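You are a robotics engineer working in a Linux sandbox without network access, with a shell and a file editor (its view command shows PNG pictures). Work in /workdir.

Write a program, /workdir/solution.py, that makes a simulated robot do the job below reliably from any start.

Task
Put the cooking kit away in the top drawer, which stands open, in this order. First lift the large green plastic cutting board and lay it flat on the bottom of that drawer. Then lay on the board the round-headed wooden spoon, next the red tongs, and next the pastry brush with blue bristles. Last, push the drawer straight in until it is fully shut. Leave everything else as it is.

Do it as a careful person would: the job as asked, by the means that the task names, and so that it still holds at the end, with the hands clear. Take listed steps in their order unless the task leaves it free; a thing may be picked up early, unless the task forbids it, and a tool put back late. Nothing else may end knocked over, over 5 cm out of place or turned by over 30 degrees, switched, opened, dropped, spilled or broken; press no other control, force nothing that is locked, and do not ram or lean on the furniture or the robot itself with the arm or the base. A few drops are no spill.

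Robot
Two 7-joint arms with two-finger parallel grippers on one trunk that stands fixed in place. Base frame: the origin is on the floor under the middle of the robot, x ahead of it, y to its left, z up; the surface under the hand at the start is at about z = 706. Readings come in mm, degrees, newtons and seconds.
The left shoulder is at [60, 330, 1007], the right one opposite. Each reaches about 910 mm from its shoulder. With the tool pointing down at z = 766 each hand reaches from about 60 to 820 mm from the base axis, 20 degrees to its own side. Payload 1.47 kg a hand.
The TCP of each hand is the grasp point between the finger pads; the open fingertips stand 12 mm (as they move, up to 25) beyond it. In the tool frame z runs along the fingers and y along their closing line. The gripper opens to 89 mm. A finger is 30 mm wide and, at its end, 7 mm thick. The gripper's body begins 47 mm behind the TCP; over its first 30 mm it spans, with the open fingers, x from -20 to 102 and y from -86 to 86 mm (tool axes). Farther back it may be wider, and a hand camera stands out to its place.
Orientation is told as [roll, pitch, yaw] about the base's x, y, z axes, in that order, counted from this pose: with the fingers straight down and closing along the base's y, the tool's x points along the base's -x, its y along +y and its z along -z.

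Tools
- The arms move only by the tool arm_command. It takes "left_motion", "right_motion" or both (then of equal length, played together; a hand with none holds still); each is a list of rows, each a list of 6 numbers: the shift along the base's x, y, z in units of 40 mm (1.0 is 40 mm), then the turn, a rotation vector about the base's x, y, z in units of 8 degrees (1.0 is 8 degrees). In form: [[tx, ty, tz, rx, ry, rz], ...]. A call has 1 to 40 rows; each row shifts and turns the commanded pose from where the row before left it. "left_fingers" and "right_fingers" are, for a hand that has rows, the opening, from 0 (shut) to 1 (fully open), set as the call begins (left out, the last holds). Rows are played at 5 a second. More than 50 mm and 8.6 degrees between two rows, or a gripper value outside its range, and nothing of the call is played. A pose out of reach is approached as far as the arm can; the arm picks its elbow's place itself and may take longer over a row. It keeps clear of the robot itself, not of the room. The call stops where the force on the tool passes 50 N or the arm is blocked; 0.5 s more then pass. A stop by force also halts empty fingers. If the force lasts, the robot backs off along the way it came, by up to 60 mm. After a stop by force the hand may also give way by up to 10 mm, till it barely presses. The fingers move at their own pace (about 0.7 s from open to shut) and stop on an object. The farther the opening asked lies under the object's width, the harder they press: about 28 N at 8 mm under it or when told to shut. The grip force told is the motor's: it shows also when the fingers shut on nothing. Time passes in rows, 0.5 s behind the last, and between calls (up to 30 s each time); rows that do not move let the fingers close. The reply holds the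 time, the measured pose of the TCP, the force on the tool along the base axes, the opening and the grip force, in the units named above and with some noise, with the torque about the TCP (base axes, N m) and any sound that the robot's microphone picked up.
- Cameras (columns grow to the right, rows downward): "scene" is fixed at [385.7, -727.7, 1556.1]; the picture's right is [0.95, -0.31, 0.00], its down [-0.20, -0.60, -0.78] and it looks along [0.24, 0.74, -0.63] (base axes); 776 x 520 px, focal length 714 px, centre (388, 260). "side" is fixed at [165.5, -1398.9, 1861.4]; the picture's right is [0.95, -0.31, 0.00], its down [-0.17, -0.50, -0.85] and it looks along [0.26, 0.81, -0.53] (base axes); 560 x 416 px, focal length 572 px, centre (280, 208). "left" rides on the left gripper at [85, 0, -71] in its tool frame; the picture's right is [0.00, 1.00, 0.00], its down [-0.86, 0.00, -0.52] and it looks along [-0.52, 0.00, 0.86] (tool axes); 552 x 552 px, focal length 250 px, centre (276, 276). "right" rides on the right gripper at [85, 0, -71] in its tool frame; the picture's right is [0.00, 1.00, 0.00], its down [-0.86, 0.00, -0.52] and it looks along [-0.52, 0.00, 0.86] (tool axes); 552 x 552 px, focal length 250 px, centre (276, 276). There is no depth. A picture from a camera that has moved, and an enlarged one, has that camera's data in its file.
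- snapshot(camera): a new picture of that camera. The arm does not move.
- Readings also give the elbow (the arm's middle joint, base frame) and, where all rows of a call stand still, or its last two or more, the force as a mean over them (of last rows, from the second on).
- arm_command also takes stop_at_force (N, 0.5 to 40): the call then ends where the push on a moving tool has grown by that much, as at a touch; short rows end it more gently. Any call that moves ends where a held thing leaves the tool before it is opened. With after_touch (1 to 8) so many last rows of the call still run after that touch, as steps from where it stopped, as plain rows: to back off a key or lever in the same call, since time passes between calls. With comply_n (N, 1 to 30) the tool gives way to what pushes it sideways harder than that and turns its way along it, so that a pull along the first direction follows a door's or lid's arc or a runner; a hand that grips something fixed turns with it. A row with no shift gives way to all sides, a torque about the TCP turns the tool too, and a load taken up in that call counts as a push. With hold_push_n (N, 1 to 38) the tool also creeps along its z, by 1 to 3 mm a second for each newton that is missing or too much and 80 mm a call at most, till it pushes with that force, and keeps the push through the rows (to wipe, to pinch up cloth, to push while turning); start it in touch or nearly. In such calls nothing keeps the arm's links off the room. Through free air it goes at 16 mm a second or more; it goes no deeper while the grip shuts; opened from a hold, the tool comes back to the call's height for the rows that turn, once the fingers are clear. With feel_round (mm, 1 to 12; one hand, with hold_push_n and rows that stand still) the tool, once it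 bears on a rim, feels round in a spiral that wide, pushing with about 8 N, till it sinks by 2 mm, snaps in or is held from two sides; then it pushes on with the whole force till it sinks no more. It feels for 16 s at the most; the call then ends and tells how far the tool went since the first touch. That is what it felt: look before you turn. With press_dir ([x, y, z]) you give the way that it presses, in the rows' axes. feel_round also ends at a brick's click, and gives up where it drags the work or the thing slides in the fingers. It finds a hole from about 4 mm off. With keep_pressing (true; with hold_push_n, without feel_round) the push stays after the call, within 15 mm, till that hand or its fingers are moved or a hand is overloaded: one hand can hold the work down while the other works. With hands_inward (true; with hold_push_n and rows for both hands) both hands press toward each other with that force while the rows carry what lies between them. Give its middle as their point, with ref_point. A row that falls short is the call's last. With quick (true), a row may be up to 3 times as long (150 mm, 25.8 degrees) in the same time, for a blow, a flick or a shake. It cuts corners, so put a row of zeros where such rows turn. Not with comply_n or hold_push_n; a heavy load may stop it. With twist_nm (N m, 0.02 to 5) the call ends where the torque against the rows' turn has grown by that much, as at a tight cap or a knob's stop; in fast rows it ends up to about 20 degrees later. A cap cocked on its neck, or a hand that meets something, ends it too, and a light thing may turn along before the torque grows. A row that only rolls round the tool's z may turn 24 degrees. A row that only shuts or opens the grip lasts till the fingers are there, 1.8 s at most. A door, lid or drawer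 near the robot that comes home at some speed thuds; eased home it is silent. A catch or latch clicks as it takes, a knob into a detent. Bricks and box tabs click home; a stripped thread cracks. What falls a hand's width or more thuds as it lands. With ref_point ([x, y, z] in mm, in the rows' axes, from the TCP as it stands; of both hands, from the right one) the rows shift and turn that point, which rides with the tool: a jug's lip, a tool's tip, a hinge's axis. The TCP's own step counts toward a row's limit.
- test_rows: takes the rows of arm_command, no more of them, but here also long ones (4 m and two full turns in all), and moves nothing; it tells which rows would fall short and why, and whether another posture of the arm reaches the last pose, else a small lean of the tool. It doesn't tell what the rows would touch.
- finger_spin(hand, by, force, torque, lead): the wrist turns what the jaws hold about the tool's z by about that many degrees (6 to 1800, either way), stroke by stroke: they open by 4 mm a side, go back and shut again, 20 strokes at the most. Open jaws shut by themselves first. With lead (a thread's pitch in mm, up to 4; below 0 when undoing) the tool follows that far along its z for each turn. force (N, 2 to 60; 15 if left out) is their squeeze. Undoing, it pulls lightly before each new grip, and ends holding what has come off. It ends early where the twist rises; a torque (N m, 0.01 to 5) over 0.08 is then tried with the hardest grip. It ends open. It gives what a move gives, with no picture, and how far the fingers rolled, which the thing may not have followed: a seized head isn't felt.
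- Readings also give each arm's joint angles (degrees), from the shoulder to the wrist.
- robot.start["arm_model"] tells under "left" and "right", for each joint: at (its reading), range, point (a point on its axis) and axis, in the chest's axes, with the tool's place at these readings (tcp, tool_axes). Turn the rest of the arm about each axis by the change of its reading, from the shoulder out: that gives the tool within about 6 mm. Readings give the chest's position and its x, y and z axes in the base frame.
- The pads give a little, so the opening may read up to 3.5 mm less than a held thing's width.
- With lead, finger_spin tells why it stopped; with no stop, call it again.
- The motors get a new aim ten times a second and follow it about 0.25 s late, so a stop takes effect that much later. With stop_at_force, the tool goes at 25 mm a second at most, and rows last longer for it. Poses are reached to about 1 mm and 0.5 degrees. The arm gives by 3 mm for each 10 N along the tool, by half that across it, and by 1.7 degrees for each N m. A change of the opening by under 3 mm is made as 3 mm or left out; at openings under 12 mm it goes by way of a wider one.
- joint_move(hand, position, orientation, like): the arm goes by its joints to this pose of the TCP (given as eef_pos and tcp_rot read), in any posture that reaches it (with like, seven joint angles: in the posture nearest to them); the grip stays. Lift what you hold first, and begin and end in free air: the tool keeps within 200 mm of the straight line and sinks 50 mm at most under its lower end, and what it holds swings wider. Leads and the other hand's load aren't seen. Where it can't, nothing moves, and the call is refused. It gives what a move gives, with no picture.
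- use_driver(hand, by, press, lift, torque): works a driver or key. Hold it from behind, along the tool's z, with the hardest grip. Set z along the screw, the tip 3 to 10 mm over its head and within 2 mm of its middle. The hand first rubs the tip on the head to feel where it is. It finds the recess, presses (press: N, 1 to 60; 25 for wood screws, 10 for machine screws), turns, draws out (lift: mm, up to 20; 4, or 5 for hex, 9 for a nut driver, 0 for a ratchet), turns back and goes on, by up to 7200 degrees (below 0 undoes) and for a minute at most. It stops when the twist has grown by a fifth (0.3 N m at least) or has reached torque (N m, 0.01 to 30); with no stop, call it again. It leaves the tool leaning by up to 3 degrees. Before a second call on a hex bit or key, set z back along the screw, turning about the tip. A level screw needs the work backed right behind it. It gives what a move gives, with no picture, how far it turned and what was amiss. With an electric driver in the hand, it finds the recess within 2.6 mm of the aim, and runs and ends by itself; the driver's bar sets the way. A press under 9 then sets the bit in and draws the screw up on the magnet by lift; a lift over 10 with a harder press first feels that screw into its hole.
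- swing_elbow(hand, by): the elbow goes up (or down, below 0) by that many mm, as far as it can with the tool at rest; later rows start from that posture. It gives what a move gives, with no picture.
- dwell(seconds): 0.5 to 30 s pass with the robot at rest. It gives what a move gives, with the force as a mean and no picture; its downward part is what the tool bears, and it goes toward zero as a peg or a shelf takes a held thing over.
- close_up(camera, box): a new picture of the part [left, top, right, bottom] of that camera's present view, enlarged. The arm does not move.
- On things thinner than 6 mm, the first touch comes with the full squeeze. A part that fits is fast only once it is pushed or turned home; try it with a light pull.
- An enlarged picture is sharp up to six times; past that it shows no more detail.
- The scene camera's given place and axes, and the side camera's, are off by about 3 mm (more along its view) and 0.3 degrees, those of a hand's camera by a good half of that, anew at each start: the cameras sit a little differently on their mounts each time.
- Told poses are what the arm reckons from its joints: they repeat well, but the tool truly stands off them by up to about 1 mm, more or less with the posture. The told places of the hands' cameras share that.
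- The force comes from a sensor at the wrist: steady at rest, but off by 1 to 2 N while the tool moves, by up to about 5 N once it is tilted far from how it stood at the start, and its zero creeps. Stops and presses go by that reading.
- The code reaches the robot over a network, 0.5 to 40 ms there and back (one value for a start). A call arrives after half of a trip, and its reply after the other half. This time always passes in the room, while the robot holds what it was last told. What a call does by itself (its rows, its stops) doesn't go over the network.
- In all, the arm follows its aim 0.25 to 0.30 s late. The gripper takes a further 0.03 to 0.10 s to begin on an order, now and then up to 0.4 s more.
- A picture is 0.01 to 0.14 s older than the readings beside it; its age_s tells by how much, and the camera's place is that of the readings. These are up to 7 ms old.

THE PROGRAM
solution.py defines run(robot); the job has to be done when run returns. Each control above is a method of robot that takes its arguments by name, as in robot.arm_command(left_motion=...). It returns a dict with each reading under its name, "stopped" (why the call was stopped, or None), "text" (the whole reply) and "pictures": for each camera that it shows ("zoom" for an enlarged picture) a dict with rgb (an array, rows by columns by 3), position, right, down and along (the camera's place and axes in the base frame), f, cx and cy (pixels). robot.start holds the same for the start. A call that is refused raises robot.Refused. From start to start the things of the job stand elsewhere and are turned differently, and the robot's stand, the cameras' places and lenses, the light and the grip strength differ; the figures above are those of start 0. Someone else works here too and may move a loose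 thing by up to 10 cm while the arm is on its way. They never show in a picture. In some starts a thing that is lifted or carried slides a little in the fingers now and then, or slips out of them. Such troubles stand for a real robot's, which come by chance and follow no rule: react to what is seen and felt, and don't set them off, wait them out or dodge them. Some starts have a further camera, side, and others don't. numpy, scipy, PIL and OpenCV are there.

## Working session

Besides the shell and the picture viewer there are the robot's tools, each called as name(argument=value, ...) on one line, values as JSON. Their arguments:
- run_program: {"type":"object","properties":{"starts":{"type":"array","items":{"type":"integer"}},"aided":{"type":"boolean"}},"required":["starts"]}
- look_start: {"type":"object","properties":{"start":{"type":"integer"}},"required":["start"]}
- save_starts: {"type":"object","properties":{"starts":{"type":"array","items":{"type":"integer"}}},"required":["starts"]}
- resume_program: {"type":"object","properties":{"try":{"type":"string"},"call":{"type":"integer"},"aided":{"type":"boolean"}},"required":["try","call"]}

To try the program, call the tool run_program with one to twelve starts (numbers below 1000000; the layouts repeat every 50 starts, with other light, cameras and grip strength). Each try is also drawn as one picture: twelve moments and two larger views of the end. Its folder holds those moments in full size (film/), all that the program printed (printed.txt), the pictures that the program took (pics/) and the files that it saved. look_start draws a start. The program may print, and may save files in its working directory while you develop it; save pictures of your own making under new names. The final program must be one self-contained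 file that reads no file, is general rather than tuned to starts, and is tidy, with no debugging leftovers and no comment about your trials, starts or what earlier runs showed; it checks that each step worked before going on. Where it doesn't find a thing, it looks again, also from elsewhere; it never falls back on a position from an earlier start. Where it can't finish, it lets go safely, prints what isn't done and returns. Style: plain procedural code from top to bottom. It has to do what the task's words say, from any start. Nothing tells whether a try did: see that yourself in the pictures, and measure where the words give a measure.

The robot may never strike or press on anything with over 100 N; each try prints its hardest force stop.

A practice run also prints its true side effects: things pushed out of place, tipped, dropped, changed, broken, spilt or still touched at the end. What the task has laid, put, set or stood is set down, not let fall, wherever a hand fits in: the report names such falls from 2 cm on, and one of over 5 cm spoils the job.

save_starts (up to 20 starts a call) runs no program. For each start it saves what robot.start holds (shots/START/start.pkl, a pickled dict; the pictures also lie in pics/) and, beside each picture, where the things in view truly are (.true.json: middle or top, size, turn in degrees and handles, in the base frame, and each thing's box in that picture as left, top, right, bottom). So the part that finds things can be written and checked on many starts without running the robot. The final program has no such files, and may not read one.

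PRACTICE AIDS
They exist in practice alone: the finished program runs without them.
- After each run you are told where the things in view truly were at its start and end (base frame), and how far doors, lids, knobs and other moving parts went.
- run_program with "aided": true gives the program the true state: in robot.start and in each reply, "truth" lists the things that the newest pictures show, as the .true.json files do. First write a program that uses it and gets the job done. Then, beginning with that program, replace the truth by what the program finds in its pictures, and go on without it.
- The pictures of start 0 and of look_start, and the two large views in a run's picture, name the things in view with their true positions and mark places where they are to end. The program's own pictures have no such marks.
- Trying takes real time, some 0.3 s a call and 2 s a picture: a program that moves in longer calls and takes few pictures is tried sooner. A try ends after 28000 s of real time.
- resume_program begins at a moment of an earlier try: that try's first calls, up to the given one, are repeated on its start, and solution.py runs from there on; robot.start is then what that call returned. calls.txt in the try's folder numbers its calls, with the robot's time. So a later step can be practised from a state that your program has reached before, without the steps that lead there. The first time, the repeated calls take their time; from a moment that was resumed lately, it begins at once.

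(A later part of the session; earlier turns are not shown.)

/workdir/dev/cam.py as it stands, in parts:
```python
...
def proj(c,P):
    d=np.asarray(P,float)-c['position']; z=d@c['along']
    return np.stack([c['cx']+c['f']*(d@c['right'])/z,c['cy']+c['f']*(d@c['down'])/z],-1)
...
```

View /workdir/v/a.png

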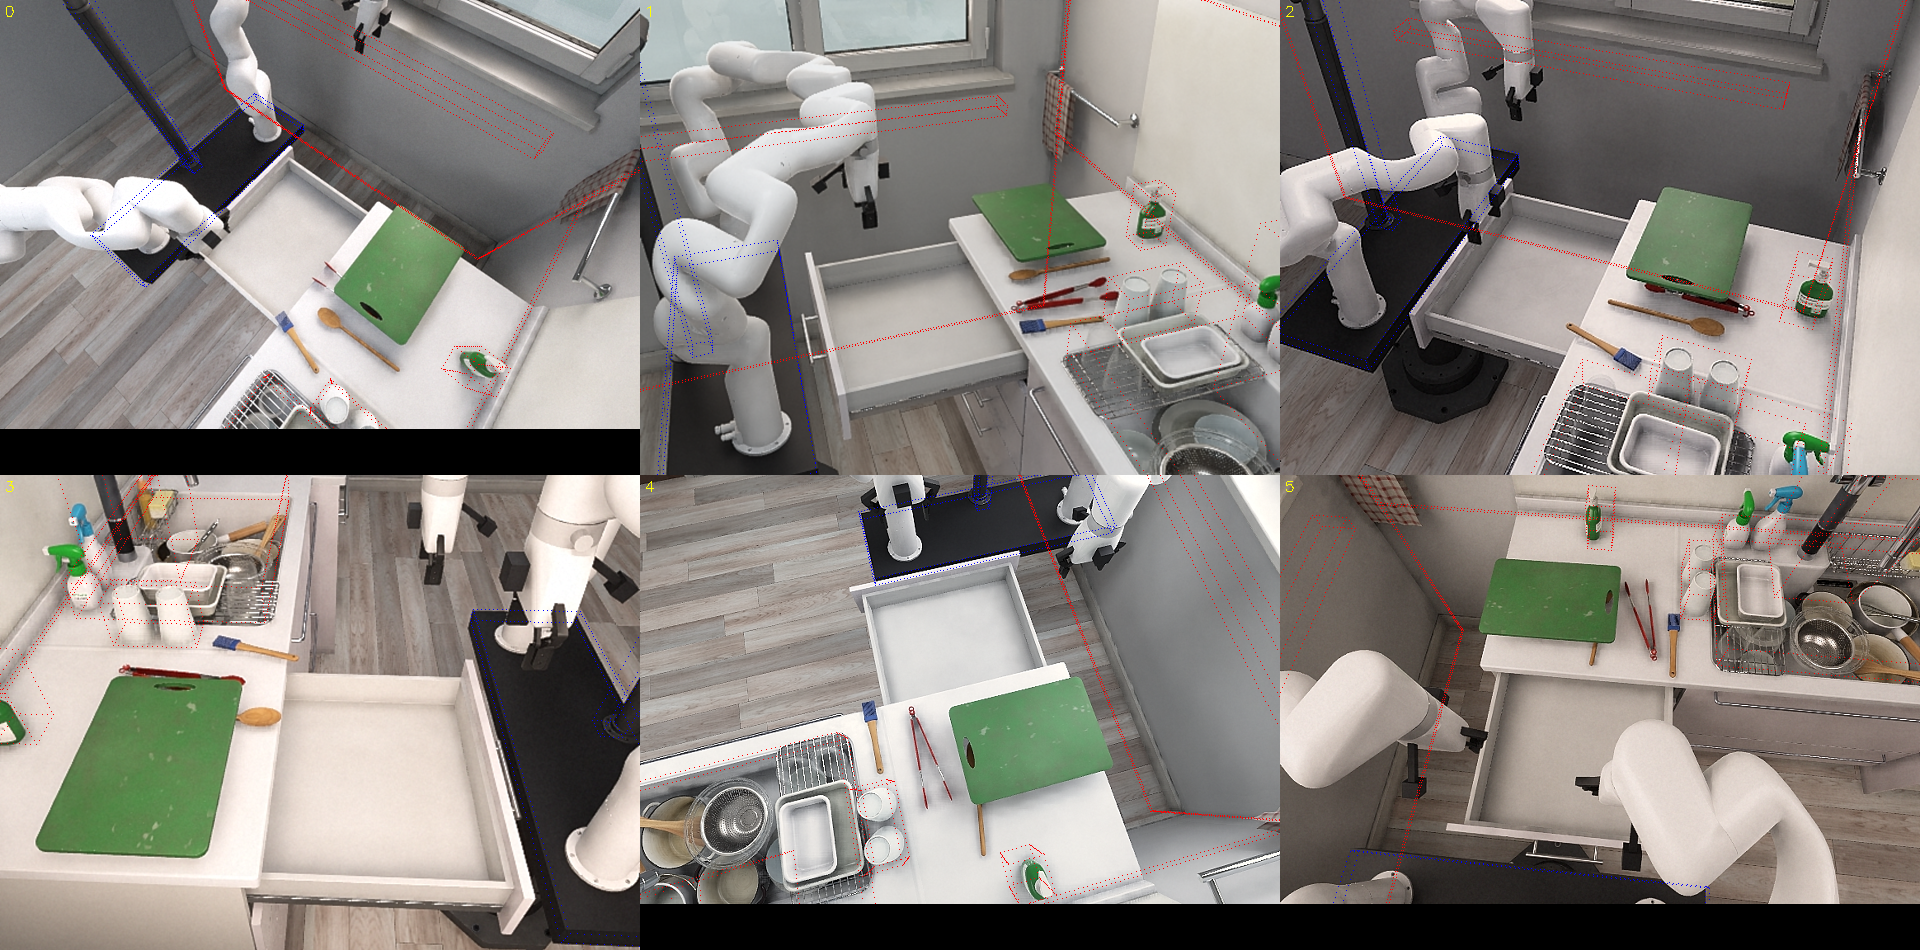

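```bash
cd /workdir; mkdir -p src; cat > src/00_head.py <<'E'
"""Put the cutting board, spoon, tongs and brush away in the open drawer, and shut it.

Lengths are mm, angles degrees. All planning is done in the room frame: its origin is on the floor under
the counter's edge, on the drawer's centre line; u runs into the cabinet, v to the left and z up.
"""
import itertools

import cv2
import numpy as np
from scipy.ndimage import map_coordinates
from scipy.optimize import minimize
from scipy.spatial.transform import Rotation

HANDS = ("left", "right")
UP = np.array([0.0, 0.0, 1.0])
FINGERS_DOWN = np.diag([-1.0, 1.0, -1.0])
FULL_OPEN = 88.8

# The furniture's sizes. The drawer's own are counted along u from the outer face of its front panel.
COUNTER_Z, COUNTER_UNDER_Z, COUNTER_END_V = 850.0, 820.0, 300.0
BOTTOM_Z, RIM_Z, PANEL_Z = 705.5, 786.0, 816.0
PANEL_THICK, INSIDE_FRONT, INSIDE_BACK = 18.0, 30.0, 536.0
INSIDE_HALF, OUTSIDE_HALF, PANEL_HALF = 253.0, 265.5, 297.0
SHUT_U = 11.0

# The board, and the pile of cloths on a trivet that it rests on.
BOARD_LONG, BOARD_WIDE, BOARD_THICK = 380.0, 260.0, 11.0
PILE_HALF, PILE_Z = 95.0, 912.0


def turn(axis, angle):
    return Rotation.from_euler(axis, angle, degrees=True).as_matrix()


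def heading(angle):
    return np.array([np.cos(np.radians(angle)), np.sin(np.radians(angle)), 0.0])


def wrap(angle, period=360.0):
    return (angle + period / 2) % period - period / 2

E
cat > src/10_see.py <<'E'

# ---------------------------------------------------------------- pictures

def in_frame(picture, origin, axes):
    """The picture with its camera's place told in another frame."""
    moved = dict(picture, position=(np.array(picture["position"], float) - origin) @ axes)
    for key in ("right", "down", "along"):
        moved[key] = np.array(picture[key], float) @ axes
    return moved


def camera_matrix(picture):
    """Maps an offset from the camera to homogeneous array indices (column, row)."""
    along = np.asarray(picture["along"])
    return np.array([picture["f"] * np.asarray(picture["right"]) + (picture["cx"] - 0.5) * along,
                     picture["f"] * np.asarray(picture["down"]) + (picture["cy"] - 0.5) * along, along])


def project(picture, points):
    seen = (points - picture["position"]) @ camera_matrix(picture).T
    return seen[..., :2] / np.maximum(seen[..., 2:], 1e-3)


def sample(picture, layer, points):
    """A layer of the picture at these points of the room; NaN where the picture doesn't show them."""
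    pixel = project(picture, points)
    return map_coordinates(layer, [pixel[..., 1], pixel[..., 0]], order=1, cval=np.nan)


def plan_view(picture, layer, corner, row_step, column_step, shape):
    """A layer of the picture laid onto a plane's grid; NaN where the picture doesn't show it."""
    mapping = camera_matrix(picture) @ np.column_stack([column_step, row_step, corner - picture["position"]])
    view = cv2.warpPerspective(layer, mapping, shape[::-1], flags=cv2.INTER_LINEAR | cv2.WARP_INVERSE_MAP,
                               borderValue=np.nan)
    rows, columns = np.ogrid[:shape[0], :shape[1]]
    view[mapping[2, 0] * columns + mapping[2, 1] * rows + mapping[2, 2] < 20] = np.nan
    return view


def brightness(picture):
    grey = cv2.cvtColor(np.ascontiguousarray(picture["rgb"]), cv2.COLOR_RGB2GRAY).astype(np.float32)
    return np.log(cv2.GaussianBlur(grey, (0, 0), 0.7) + 25)


# ---------------------------------------------------------------- finding the drawer

def drawer_edges(length):
    """The drawer's upper edges as (start, end, normal), with this much of its box in view."""
    edges = [((u, -PANEL_HALF, PANEL_Z), (u, PANEL_HALF, PANEL_Z), (1, 0, 0)) for u in (0, PANEL_THICK)]
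    edges.append(((INSIDE_FRONT, -INSIDE_HALF, RIM_Z), (INSIDE_FRONT, INSIDE_HALF, RIM_Z), (1, 0, 0)))
    for side in (-1, 1):
        edges.append(((0, side * PANEL_HALF, PANEL_Z), (PANEL_THICK, side * PANEL_HALF, PANEL_Z), (0, 1, 0)))
        for v in (INSIDE_HALF, OUTSIDE_HALF):
            edges.append(((INSIDE_FRONT, side * v, RIM_Z), (length, side * v, RIM_Z), (0, 1, 0)))
    return np.array(edges, float)


def edge_points(edges, spacing):
    counts = [int(np.linalg.norm(end - start) / spacing) + 2 for start, end, _ in edges]
    points = np.vstack([np.linspace(start, end, n) for (start, end, _), n in zip(edges, counts)])
    return points, np.repeat(edges[:, 2], counts, axis=0)


def edge_strength(pictures, greys, points, normals, reach):
    """How plainly, from 0 to 1, the pictures show a step in brightness across these points."""
    total = 0.0
    for picture, grey in zip(pictures, greys):
        step = sample(picture, grey, points + reach * normals) - sample(picture, grey, points - reach * normals)
        total = total + np.tanh(np.abs(np.nan_to_num(step)) / 0.2).mean(axis=-1)
    return total / len(pictures)


def drawer_guesses(pictures, greys, count):
    """The likeliest places (x, y, yaw) of the front panel's middle, from a sweep over the floor ahead."""
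    cell, size = 5.0, 320
    guesses = []
    for yaw in np.arange(-80.0, 81.0, 1.5):
        axes = turn("z", yaw)
        corner = np.array([400.0, 0.0, 0.0]) - axes @ np.array([1.0, 1.0, 0.0]) * cell * size / 2
        steps = {}
        for z in (RIM_Z, PANEL_Z):
            views = [plan_view(p, g, corner + z * UP, axes[:, 0] * cell, axes[:, 1] * cell, (size, size))
                     for p, g in zip(pictures, greys)]
            slopes = np.tanh(np.abs(np.nan_to_num(np.gradient(np.array(views), axis=(1, 2)))) / 0.1)
            steps[z] = (slopes[0] - slopes[1]).sum(axis=0)
        score = np.zeros((size, size), np.float32)
        for start, end, normal in drawer_edges(350.0):
            extent = np.maximum(np.round((end - start)[:2] / cell), 1).astype(int)
            sums = cv2.boxFilter(steps[start[2]], -1, (int(extent[1]), int(extent[0])), normalize=False)
            shift = np.round((start + end)[:2] / 2 / cell).astype(int)
            score += (normal[0] - normal[1]) * np.roll(sums, -shift, axis=(0, 1))
        row, column = np.unravel_index(score.argmax(), score.shape)
        guesses.append((score.max(), *(corner + axes @ np.array([row, column, 0]) * cell)[:2], yaw))
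    return [guess[1:] for guess in sorted(guesses, reverse=True)[:count]]


def climb(score, start, steps):
    """The nearest maximum of score, and its value."""
    start = np.array(start, float)
    simplex = np.vstack([start, start + np.diag(steps)])
    best = minimize(lambda x: -score(x), start, method="Nelder-Mead",
                    options={"initial_simplex": simplex, "xatol": 0.05, "fatol": 1e-4, "maxfev": 250})
    return best.x, -best.fun


def find_room(pictures):
    """The room frame's origin and yaw and the front panel's u, or None if the drawer isn't plain to see."""
    greys = [brightness(picture) for picture in pictures]
    points, normals = edge_points(drawer_edges(350.0), 8.0)

    def fit(place, reach):
        axes = turn("z", place[2])
        return edge_strength(pictures, greys, points @ axes.T + [place[0], place[1], 0], normals @ axes.T, reach)

    fits = [climb(lambda x: fit(x, 4.0), guess, [5, 5, 1]) for guess in drawer_guesses(pictures, greys, 4)]
    place, strength = climb(lambda x: fit(x, 2.5), max(fits, key=lambda f: f[1])[0], [2, 2, 0.3])
    aside = np.mean([fit(place + [*shift, 0], 2.5) for shift in itertools.product((-37, 37), repeat=2)])
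    axes, panel = turn("z", place[2]), np.array([place[0], place[1], 0.0])

    outs = np.arange(300.0, 520.0)
    edges = np.array([((0, -INSIDE_HALF, z), (0, COUNTER_END_V, z), (1, 0, 0)) for z in (COUNTER_Z, COUNTER_UNDER_Z)])
    line, across = edge_points(edges, 8.0)
    lines = (line + outs[:, None, None] * np.array([1.0, 0, 0])) @ axes.T + panel
    counter = edge_strength(pictures, greys, lines, across @ axes.T, 2.5)
    out = outs[counter.argmax()]
    return panel + out * axes[:, 0], place[2], -out, strength, aside, counter.max(), np.median(counter)

E
cat src/*.py > dev/sol.py; cat > dev/t_room.py <<'E'
import sys,time; sys.path.insert(0,'/workdir/dev')
from sol import *; from tr import *; from wire import W
for i in range(40):
    s=start(i);o,R=W(i);o=o+R[:,0]*157
    P=[p for k,p in s['pictures'].items() if k in sys.argv[1:]]
    t=time.time();r=find_room(P)
    print(i,((r[0]-o)@R)[:2].round(1),round(r[1]-np.degrees(np.arctan2(R[1,0],R[0,0])),2),r[2],np.round(r[3:],2),round(time.time()-t,1))
E
python3 dev/t_room.py left right scene
```

```text
0 [-0.3  1.5] -0.0 -438.0 [0.54 0.18 0.48 0.13] 1.5
1 [-5.  -2.2] -0.09 -435.0 [0.59 0.22 0.56 0.15] 1.4
2 [-3.5  6.8] 0.58 -435.0 [0.28 0.11 0.43 0.1 ] 1.4
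3 [2.  1.5] 0.14 -439.0 [0.66 0.21 0.48 0.12] 1.4
4 [-5.8 -3.8] -0.04 -435.0 [0.5  0.15 0.45 0.1 ] 1.4
5 [-4.2 -0.9] 0.01 -437.0 [0.53 0.15 0.6  0.12] 1.5
6 [-1.  -0.7] -0.16 -438.0 [0.52 0.12 0.51 0.13] 1.4
7 [-2.  -1.3] -0.19 -438.0 [0.64 0.17 0.54 0.12] 1.5
8 [-0.3  3.6] 0.03 -438.0 [0.64 0.2  0.49 0.11] 1.4
9 [-5.3 -0.5] -0.34 -434.0 [0.38 0.13 0.29 0.09] 1.4
10 [-1.1 -3.1] 0.02 -436.0 [0.48 0.15 0.43 0.12] 1.5
11 [-1.7  1.9] -0.01 -446.0 [0.5  0.31 0.31 0.12] 1.3
12 [-3.  1.] 0.08 -440.0 [0.5  0.12 0.49 0.11] 1.3
13 [-7.4 -0.7] -0.02 -435.0 [0.53 0.12 0.41 0.11] 1.4
14 [-0.   0.9] -0.2 -440.0 [0.53 0.19 0.41 0.1 ] 1.4
15 [-1.8 -0.3] 0.03 -439.0 [0.54 0.15 0.44 0.1 ] 1.3
16 [-7.1 -1.2] -0.09 -434.0 [0.51 0.16 0.48 0.12] 1.3
17 [0.9 1.2] -0.03 -438.0 [0.46 0.18 0.47 0.11] 1.3
18 [-0.3  1.9] 0.08 -417.0 [0.42 0.18 0.42 0.12] 1.3
19 [-2.3 -0.1] -0.06 -437.0 [0.65 0.16 0.55 0.11] 1.3
20 [-0.9  3.1] 0.4 -439.0 [0.49 0.28 0.41 0.12] 1.3
21 [-0.4  1.1] -0.0 -437.0 [0.5  0.2  0.52 0.11] 1.4
22 [-3.4 -5.6] 0.16 -436.0 [0.55 0.2  0.53 0.16] 1.4
23 [-0.2 -1.7] -0.01 -438.0 [0.58 0.33 0.54 0.13] 1.4
24 [0.5 1.1] -0.03 -439.0 [0.65 0.2  0.54 0.09] 1.4
25 [-3.3 -4.1] 0.26 -436.0 [0.55 0.15 0.51 0.12] 1.3
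26 [-2.9 -1.6] 0.13 -435.0 [0.57 0.21 0.49 0.1 ] 1.3
27 [-4.9 -2.9] -0.49 -438.0 [0.48 0.16 0.58 0.12] 1.2
28 [-1.5 -0.3] -0.17 -426.0 [0.45 0.16 0.4  0.11] 1.1
29 [ 0.5 -0.5] -0.07 -454.0 [0.47 0.16 0.44 0.11] 1.1
30 [-0.9  2.2] 0.25 -437.0 [0.55 0.33 0.47 0.1 ] 1.1
31 [-5.4  0.7] 0.13 -436.0 [0.47 0.19 0.58 0.13] 1.2
32 [-0.6 -2. ] 0.17 -436.0 [0.5  0.17 0.57 0.11] 1.3
33 [-1.5 -1. ] -0.11 -440.0 [0.63 0.36 0.44 0.11] 1.3
34 [-1.9 -5.3] -0.12 -438.0 [0.55 0.14 0.39 0.13] 1.2
35 [-1.7  1.7] 0.03 -436.0 [0.5  0.19 0.63 0.07] 1.3
36 [-5.7  3.1] 0.09 -445.0 [0.5  0.2  0.43 0.11] 1.2
37 [-2.4 -0.8] 0.04 -438.0 [0.54 0.17 0.46 0.12] 1.3
38 [ 1.1 -2.3] 0.0 -438.0 [0.57 0.32 0.53 0.15] 1.2
39 [-4.6 -3.4] -0.05 -435.0 [0.59 0.15 0.46 0.11] 1.2
```

```bash
cd /workdir; ls; ls src dev runs; cat src/00_head.py src/10_see.py
```

```text
dev
pics
runs
shots
solution.py
src
start0
v
dev:
__pycache__
base.py
cam.py
dims.py
kin0.py
mont.py
sol.py
t_room.py
tr.py
wire.py

runs:
003_start0
004_start0
005_start0
006_start0
007_start0
008_start0
009_start0

src:
00_head.py
10_see.py
"""Put the cutting board, spoon, tongs and brush away in the open drawer, and shut it.

Lengths are mm, angles degrees. All planning is done in the room frame: its origin is on the floor under
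the counter's edge, on the drawer's centre line; u runs into the cabinet, v to the left and z up.
"""
import itertools

import cv2
import numpy as np
from scipy.ndimage import map_coordinates
from scipy.optimize import minimize
from scipy.spatial.transform import Rotation

HANDS = ("left", "right")
UP = np.array([0.0, 0.0, 1.0])
FINGERS_DOWN = np.diag([-1.0, 1.0, -1.0])
FULL_OPEN = 88.8

# The furniture's sizes. The drawer's own are counted along u from the outer face of its front panel.
COUNTER_Z, COUNTER_UNDER_Z, COUNTER_END_V = 850.0, 820.0, 300.0
BOTTOM_Z, RIM_Z, PANEL_Z = 705.5, 786.0, 816.0
PANEL_THICK, INSIDE_FRONT, INSIDE_BACK = 18.0, 30.0, 536.0
INSIDE_HALF, OUTSIDE_HALF, PANEL_HALF = 253.0, 265.5, 297.0
SHUT_U = 11.0

# The board, and the pile of cloths on a trivet that it rests on.
BOARD_LONG, BOARD_WIDE, BOARD_THICK = 380.0, 260.0, 11.0
PILE_HALF, PILE_Z = 95.0, 912.0


def turn(axis, angle):
    return Rotation.from_euler(axis, angle, degrees=True).as_matrix()


def heading(angle):
    return np.array([np.cos(np.radians(angle)), np.sin(np.radians(angle)), 0.0])


def wrap(angle, period=360.0):
    return (angle + period / 2) % period - period / 2


# ---------------------------------------------------------------- pictures

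def in_frame(picture, origin, axes):
    """The picture with its camera's place told in another frame."""
    moved = dict(picture, position=(np.array(picture["position"], float) - origin) @ axes)
    for key in ("right", "down", "along"):
        moved[key] = np.array(picture[key], float) @ axes
    return moved


def camera_matrix(picture):
    """Maps an offset from the camera to homogeneous array indices (column, row)."""
    along = np.asarray(picture["along"])
    return np.array([picture["f"] * np.asarray(picture["right"]) + (picture["cx"] - 0.5) * along,
                     picture["f"] * np.asarray(picture["down"]) + (picture["cy"] - 0.5) * along, along])


def project(picture, points):
    seen = (points - picture["position"]) @ camera_matrix(picture).T
    return seen[..., :2] / np.maximum(seen[..., 2:], 1e-3)


def sample(picture, layer, points):
    """A layer of the picture at these points of the room; NaN where the picture doesn't show them."""
    pixel = project(picture, points)
    return map_coordinates(layer, [pixel[..., 1], pixel[..., 0]], order=1, cval=np.nan)


def plan_view(picture, layer, corner, row_step, column_step, shape):
    """A layer of the picture laid onto a plane's grid; NaN where the picture doesn't show it."""
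    mapping = camera_matrix(picture) @ np.column_stack([column_step, row_step, corner - picture["position"]])
    view = cv2.warpPerspective(layer, mapping, shape[::-1], flags=cv2.INTER_LINEAR | cv2.WARP_INVERSE_MAP,
                               borderValue=np.nan)
    rows, columns = np.ogrid[:shape[0], :shape[1]]
    view[mapping[2, 0] * columns + mapping[2, 1] * rows + mapping[2, 2] < 20] = np.nan
    return view


def brightness(picture):
    grey = cv2.cvtColor(np.ascontiguousarray(picture["rgb"]), cv2.COLOR_RGB2GRAY).astype(np.float32)
    return np.log(cv2.GaussianBlur(grey, (0, 0), 0.7) + 25)


# ---------------------------------------------------------------- finding the drawer

def drawer_edges(length):
    """The drawer's upper edges as (start, end, normal), with this much of its box in view."""
    edges = [((u, -PANEL_HALF, PANEL_Z), (u, PANEL_HALF, PANEL_Z), (1, 0, 0)) for u in (0, PANEL_THICK)]
    edges.append(((INSIDE_FRONT, -INSIDE_HALF, RIM_Z), (INSIDE_FRONT, INSIDE_HALF, RIM_Z), (1, 0, 0)))
    for side in (-1, 1):
        edges.append(((0, side * PANEL_HALF, PANEL_Z), (PANEL_THICK, side * PANEL_HALF, PANEL_Z), (0, 1, 0)))
        for v in (INSIDE_HALF, OUTSIDE_HALF):
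            edges.append(((INSIDE_FRONT, side * v, RIM_Z), (length, side * v, RIM_Z), (0, 1, 0)))
    return np.array(edges, float)


def edge_points(edges, spacing):
    counts = [int(np.linalg.norm(end - start) / spacing) + 2 for start, end, _ in edges]
    points = np.vstack([np.linspace(start, end, n) for (start, end, _), n in zip(edges, counts)])
    return points, np.repeat(edges[:, 2], counts, axis=0)


def edge_strength(pictures, greys, points, normals, reach):
    """How plainly, from 0 to 1, the pictures show a step in brightness across these points."""
    total = 0.0
    for picture, grey in zip(pictures, greys):
        step = sample(picture, grey, points + reach * normals) - sample(picture, grey, points - reach * normals)
        total = total + np.tanh(np.abs(np.nan_to_num(step)) / 0.2).mean(axis=-1)
    return total / len(pictures)


def drawer_guesses(pictures, greys, count):
    """The likeliest places (x, y, yaw) of the front panel's middle, from a sweep over the floor ahead."""
    cell, size = 5.0, 320
    guesses = []
    for yaw in np.arange(-80.0, 81.0, 1.5):
        axes = turn("z", yaw)
        corner = np.array([400.0, 0.0, 0.0]) - axes @ np.array([1.0, 1.0, 0.0]) * cell * size / 2
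        steps = {}
        for z in (RIM_Z, PANEL_Z):
            views = [plan_view(p, g, corner + z * UP, axes[:, 0] * cell, axes[:, 1] * cell, (size, size))
                     for p, g in zip(pictures, greys)]
            slopes = np.tanh(np.abs(np.nan_to_num(np.gradient(np.array(views), axis=(1, 2)))) / 0.1)
            steps[z] = (slopes[0] - slopes[1]).sum(axis=0)
        score = np.zeros((size, size), np.float32)
        for start, end, normal in drawer_edges(350.0):
            extent = np.maximum(np.round((end - start)[:2] / cell), 1).astype(int)
            sums = cv2.boxFilter(steps[start[2]], -1, (int(extent[1]), int(extent[0])), normalize=False)
            shift = np.round((start + end)[:2] / 2 / cell).astype(int)
            score += (normal[0] - normal[1]) * np.roll(sums, -shift, axis=(0, 1))
        row, column = np.unravel_index(score.argmax(), score.shape)
        guesses.append((score.max(), *(corner + axes @ np.array([row, column, 0]) * cell)[:2], yaw))
    return [guess[1:] for guess in sorted(guesses, reverse=True)[:count]]


def climb(score, start, steps):
    """The nearest maximum of score, and its value."""
    start = np.array(start, float)
    simplex = np.vstack([start, start + np.diag(steps)])
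    best = minimize(lambda x: -score(x), start, method="Nelder-Mead",
                    options={"initial_simplex": simplex, "xatol": 0.05, "fatol": 1e-4, "maxfev": 250})
    return best.x, -best.fun


def find_room(pictures):
    """The room frame's origin and yaw and the front panel's u, or None if the drawer isn't plain to see."""
    greys = [brightness(picture) for picture in pictures]
    points, normals = edge_points(drawer_edges(350.0), 8.0)

    def fit(place, reach):
        axes = turn("z", place[2])
        return edge_strength(pictures, greys, points @ axes.T + [place[0], place[1], 0], normals @ axes.T, reach)

    fits = [climb(lambda x: fit(x, 4.0), guess, [5, 5, 1]) for guess in drawer_guesses(pictures, greys, 4)]
    place, strength = climb(lambda x: fit(x, 2.5), max(fits, key=lambda f: f[1])[0], [2, 2, 0.3])
    aside = np.mean([fit(place + [*shift, 0], 2.5) for shift in itertools.product((-37, 37), repeat=2)])
    axes, panel = turn("z", place[2]), np.array([place[0], place[1], 0.0])

    outs = np.arange(300.0, 520.0)
    edges = np.array([((0, -INSIDE_HALF, z), (0, COUNTER_END_V, z), (1, 0, 0)) for z in (COUNTER_Z, COUNTER_UNDER_Z)])
    line, across = edge_points(edges, 8.0)
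    lines = (line + outs[:, None, None] * np.array([1.0, 0, 0])) @ axes.T + panel
    counter = edge_strength(pictures, greys, lines, across @ axes.T, 2.5)
    out = outs[counter.argmax()]
    return panel + out * axes[:, 0], place[2], -out, strength, aside, counter.max(), np.median(counter)
```

```bash
cd /workdir; for f in dev/tr.py dev/cam.py dev/wire.py dev/base.py dev/kin0.py dev/t_room.py dev/mont.py; do echo "#### $f"; cat $f; done; echo; cat solution.py
```

```text
#### dev/tr.py
import json,pickle,glob,sys
def truth(i):
    T={}
    for f in glob.glob(f'/workdir/shots/{i}/pics/*.true.json'):
        for t in json.load(open(f))['things']: T[t['name']]=t
    return T
def start(i): return pickle.load(open(f'/workdir/shots/{i}/start.pkl','rb'))
if __name__=='__main__':
  for i in map(int,sys.argv[1:]):
    s=start(i);T=truth(i);P=s['pictures']
    print(i,'side' in P,s['left_eef_pos'],s['right_eef_pos'],s['chest position'][2],P['scene']['position'],P['scene']['f'],P['left']['f'])
    for n,t in T.items():
        print('    ',n[-7:],*[t.get(k) for k in('centre','top','yaw','tilt','foot_top_z','axis','now') if k in t])
#### dev/cam.py
import numpy as np, json, cv2
def load(png):
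    c={k:np.array(v) if isinstance(v,list) else v for k,v in json.load(open(png[:-4]+'.json')).items()}
    c['rgb']=cv2.imread(png)[:,:,::-1].copy(); return c
def proj(c,P):
    d=np.asarray(P,float)-c['position']; z=d@c['along']
    return np.stack([c['cx']+c['f']*(d@c['right'])/z,c['cy']+c['f']*(d@c['down'])/z],-1)
def ray(c,uv):
    uv=np.asarray(uv,float)
    return c['along']+((uv[...,0:1]-c['cx'])*c['right']+(uv[...,1:2]-c['cy'])*c['down'])/c['f']
def onz(c,uv,z):
    r=ray(c,uv); return c['position']+r*((z-c['position'][2])/r[...,2:3])
def tri(obs):
    A=np.zeros((3,3));b=np.zeros(3)
    for c,uv in obs:
        r=ray(c,uv);r/=np.linalg.norm(r);M=np.eye(3)-np.outer(r,r);A+=M;b+=M@c['position']
    return np.linalg.solve(A,b)
def rect(c,z,x0,x1,y0,y1,res=1.):
    X,Y=np.meshgrid(np.arange(x0,x1,res),np.arange(y0,y1,res),indexing='ij')
    uv=proj(c,np.stack([X,Y,np.full_like(X,z)],-1)).astype(np.float32)-0.5
    return cv2.remap(c['rgb'],uv[...,0],uv[...,1],cv2.INTER_LINEAR)
def crop(png,box,k,out=None):
    im=cv2.imread(png)[box[1]:box[3],box[0]:box[2]]
    im=cv2.resize(im,None,fx=k,fy=k,interpolation=cv2.INTER_CUBIC)
    for x in range((box[0]+19)//20*20,box[2],20): cv2.putText(im,str(x),(int((x-box[0])*k),10),0,0.35,(0,0,255),1); cv2.line(im,(int((x-box[0])*k),0),(int((x-box[0])*k),16),(0,0,255))
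    for y in range((box[1]+19)//20*20,box[3],20): cv2.putText(im,str(y),(0,int((y-box[1])*k)),0,0.35,(0,0,255),1); cv2.line(im,(0,int((y-box[1])*k)),(26,int((y-box[1])*k)),(0,0,255))
    if out: cv2.imwrite(out,im)
    return im
#### dev/wire.py
import sys; sys.path.insert(0,'/workdir/dev')
from cam import *; from tr import *; from mont import mont
def seg():
    S=[]
    def box(x0,x1,y0,y1,z): S.extend([((x0,y0,z),(x1,y0,z)),((x1,y0,z),(x1,y1,z)),((x1,y1,z),(x0,y1,z)),((x0,y1,z),(x0,y0,z))])
    box(-286,-268,-298,298,816)
    box(-253,157,-253,253,786); box(-268,157,-268,268,786)
    box(157,750,-600,300,850)
    S.append(((-321,-96,744),(-321,96,744)))
    return np.array(S,float)
def W(i):
    t=truth(i)['top linen unit drawer inside']; a=np.radians(t['yaw']+90)
    return np.array([*t['top'][:2],0]),np.array([[np.cos(a),-np.sin(a),0],[np.sin(a),np.cos(a),0],[0,0,1]])
if __name__=='__main__':
  ims=[]
  for i,cn in((4,'left'),(4,'right'),(11,'left'),(16,'scene')):
    c=start(i)['pictures'][cn]; o,R=W(i); k=1.75 if cn!='scene' else 1.25
    im=cv2.resize(c['rgb'][:,:,::-1],None,fx=k,fy=k,interpolation=cv2.INTER_CUBIC)
    for a,b in seg():
        P=o+np.linspace(a,b,50)@R.T
        for u in proj(c,P)*k:
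            if abs(u).max()<3000: cv2.circle(im,(int(u[0]),int(u[1])),1,(0,0,255),-1)
    ims.append(im[:760])
  mont(ims,'v/a.png',2)
#### dev/base.py
import numpy as np, pickle, os
from scipy.spatial.transform import Rotation as Rot
R0=np.diag([-1.,1.,-1.])
def rot(axis,deg): return Rot.from_euler(axis,deg,degrees=True).as_matrix()
def pose(r,h): return np.array(r[h+'_eef_pos'],float), Rot.from_euler('xyz',r[h+'_tcp_rot'],degrees=True).as_matrix()@R0
def rows(p0,A,p1,B,step=40,turn=7,n=None):
    d=np.array(p1,float)-p0; w=Rot.from_matrix(B@A.T).as_rotvec(degrees=True)
    n=n or max(1,int(np.ceil(max(np.linalg.norm(d)/step,np.linalg.norm(w)/turn))))
    return [[*(d/n/40),*(w/n/8)] for _ in range(n)]
class Bot:
    def __init__(s,robot):
        s.r=robot; s.last=robot.start; s.cmd={h:pose(robot.start,h) for h in('left','right')}
    def go(s,h,p,B=None,f=None,step=40,turn=7,n=None,say=True,**kw):
        p0,A=pose(s.last,h)
        if B is None:B=A
        rr=rows(p0,A,p,B,step,turn,n)
        while rr:
            a={h+'_motion':[[float(x) for x in r] for r in rr[:40]]}; rr=rr[40:]
            if f is not None:a[h+'_fingers']=f
            s.last=s.r.arm_command(**a,**kw)
            if s.last['stopped']:break
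        if say: s.say(h)
        return s.last
    def say(s,h):
        r=s.last
        print(round(r['clock'],1),h,r[h+'_eef_pos'],r[h+'_tcp_rot'],'F',r[h+'_force'],'T',r[h+'_torque'],'w',r[h+'_gripper_width'],r[h+'_gripper_force'],r[h+'_joint angles'],r['stopped'])
#### dev/kin0.py
import sys; sys.path.insert(0,'/workdir/dev')
from tr import *; from base import *
np.set_printoptions(precision=1,suppress=True,linewidth=150)
def fk(m,q):
    R=np.eye(3);t=np.array([0,0,1007.]);P=[];A=[]
    for p,a,d in zip(m['point'],m['axis'],np.array(q)-m['at']):
        p=np.array(p);a=np.array(a);P.append(R@p+t);A.append(R@a)
        M=Rot.from_rotvec(a/np.linalg.norm(a)*d,degrees=True).as_matrix()
        t=R@(p-M@p)+t;R=R@M
    return np.array(P),np.array(A),R@m['tcp']+t,R@np.array(m['tool_axes']).T
def follow(m,q,p1,B,n=60,k=0,q0=None,w=None):
    q=np.array(q,float);_,_,p0,A=fk(m,q);wv=Rot.from_matrix(B@A.T).as_rotvec()
    w=np.ones(7) if w is None else w
    for s in np.linspace(0,1,n+1)[1:]:
        p=p0+(np.array(p1)-p0)*s;R=Rot.from_rotvec(wv*s).as_matrix()@A
        for it in range(3):
            P,Ax,t,T=fk(m,q)
            J=np.vstack([np.cross(Ax,t-P).T/1000,Ax.T])*w
            e=np.r_[(p-t)/1000,Rot.from_matrix(R@T.T).as_rotvec()]
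            Ji=np.linalg.pinv(J);dq=Ji@e
            if k and it==0: dq+=(np.eye(7)-Ji@J)@np.radians(q0-q)*k/n
            q+=np.degrees(dq*w)
    return q
if __name__=='__main__':
  M=start(0)['arm_model']
  def H(p): return rot('y',-90+p)@rot('z',90)@R0
  L=M['left'];Rr=M['right']
  T=[(L,L['at'],[600,100,1100],R0,[45.4,28.9,-36,60.4,16.6,95.3,-165.5]),
  (L,[45.4,28.9,-36,60.4,16.6,95.3,-165.5],[560,60,930],rot('y',-45)@R0,[79.5,9.2,-51.3,128.5,-68.1,15.5,-86.7]),
  (L,[79.5,9.2,-51.3,128.5,-68.1,15.5,-86.7],[600,60,930],H(10),[73.2,20,-37.2,128,-129.8,46.1,71.6]),
  (L,L['at'],[560,60,1000],rot('y',-45)@R0,[51.9,-1.3,-20,126.6,-58.8,26.1,-100.5]),
  (L,[51.9,-1.3,-20,126.6,-58.8,26.1,-100.5],[680,60,917],H(3),[42.6,29.8,-10.7,115.2,-138.4,55.4,71.4]),
  (Rr,Rr['at'],[450,-150,1000],R0,[69.5,-11.8,-41.5,120.6,-8.5,68.6,-148.2]),
  (Rr,[69.5,-11.8,-41.5,120.6,-8.5,68.6,-148.2],[450,-150,730],R0,[50.7,22.5,-23.4,136.4,22.2,24.3,-171.5]),
  (Rr,[119.9,-83.9,-64.1,145.6,-64.5,99.3,-91.1],[600,-150,900],R0,[143.3,-78.5,-79.7,92.8,-77.6,99.6,-122.0]),
  (L,L['at'],[500,200,1090],rot('x',-60)@rot('z',90)@R0,[51.4,-8.5,-57.9,117.7,53.3,81.2,-111.5]),
  ]
  for m,q,p,B,real in T:
    print(follow(m,q,p,B),np.array(real))
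#### dev/t_room.py
import sys,time; sys.path.insert(0,'/workdir/dev')
from sol import *; from tr import *; from wire import W
for i in range(40):
    s=start(i);o,R=W(i);o=o+R[:,0]*157
    P=[p for k,p in s['pictures'].items() if k in sys.argv[1:]]
    t=time.time();r=find_room(P)
    print(i,((r[0]-o)@R)[:2].round(1),round(r[1]-np.degrees(np.arctan2(R[1,0],R[0,0])),2),r[2],np.round(r[3:],2),round(time.time()-t,1))
#### dev/mont.py
import sys,cv2,numpy as np
def mont(files,out,cols,w=None,labels=None):
    ims=[]
    for i,f in enumerate(files):
        im=cv2.imread(f) if isinstance(f,str) else f.copy()
        if im is None: im=np.zeros((100,100,3),np.uint8)
        if w: im=cv2.resize(im,(w,int(im.shape[0]*w/im.shape[1])),interpolation=cv2.INTER_AREA if w<im.shape[1] else cv2.INTER_CUBIC)
        cv2.putText(im,labels[i] if labels else (f[-28:] if isinstance(f,str) else str(i)),(4,16),0,0.5,(0,255,255),1)
        ims.append(im)
    H=max(i.shape[0] for i in ims);W=max(i.shape[1] for i in ims)
    rows=(len(ims)+cols-1)//cols
    o=np.zeros((H*rows,W*cols,3),np.uint8)
    for k,i in enumerate(ims): o[k//cols*H:k//cols*H+i.shape[0],k%cols*W:k%cols*W+i.shape[1]]=i
    cv2.imwrite(out,o)
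if __name__=='__main__':
    mont(sys.argv[4:],sys.argv[1],int(sys.argv[2]),int(sys.argv[3]))

def run(robot):
    exec(open('/workdir/dev/base.py').read(),globals())
    b=Bot(robot); h='right'
    def G(tilt,yaw=0): return rot('z',yaw)@rot('y',-tilt)@rot('z',180)@R0
    def jm(h,p,B,**k):
        b.last=robot.joint_move(hand=h,position=[float(x) for x in p],orientation=[float(x) for x in Rot.from_matrix(B@R0.T).as_euler('xyz',degrees=True)],**k); b.say(h)
    def tr(*names,cam='right'):
        r=robot.snapshot(camera=cam)
        for t in r['truth']:
            if t['name'] in names: print('      ',t['name'],t['centre'],t['yaw'],t['tilt'],t['foot_top_z'],t['size'])
    def hold(): b.last=robot.dwell(seconds=0.5); b.say(h)
    b.go('left',[350,350,1100],R0)
    jm(h,[720,-200,1060],G(35,10),like=[20,20,0,100,0,60,0])
    for name,x,y,yaw,tilt,f in(('wooden spoon',835,-109,0,35,.35),('tongs',790,-226,0,35,.75),('pastry brush',765,-318,-8,25,.45)):
        B=G(tilt,yaw);t=np.radians(tilt)
        p=np.array([x,y,850+1.5])+[0,0,15*np.sin(t)]-24.5*B[:,2]
        b.go(h,p+[-10,0,50],B,f=f)
        hold()
        b.go(h,p,B,step=6,stop_at_force=3)
        b.go(h,p,B,f=0,n=5)
        tr(name)
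        b.go(h,p+[0,0,40],B,step=10)
        hold();tr(name)
        b.go(h,p+[0,0,1],B,step=10)
        b.go(h,p+[0,0,1],B,f=f,n=4)
        b.go(h,p+[-20,0,80],B)
        tr(name)
```

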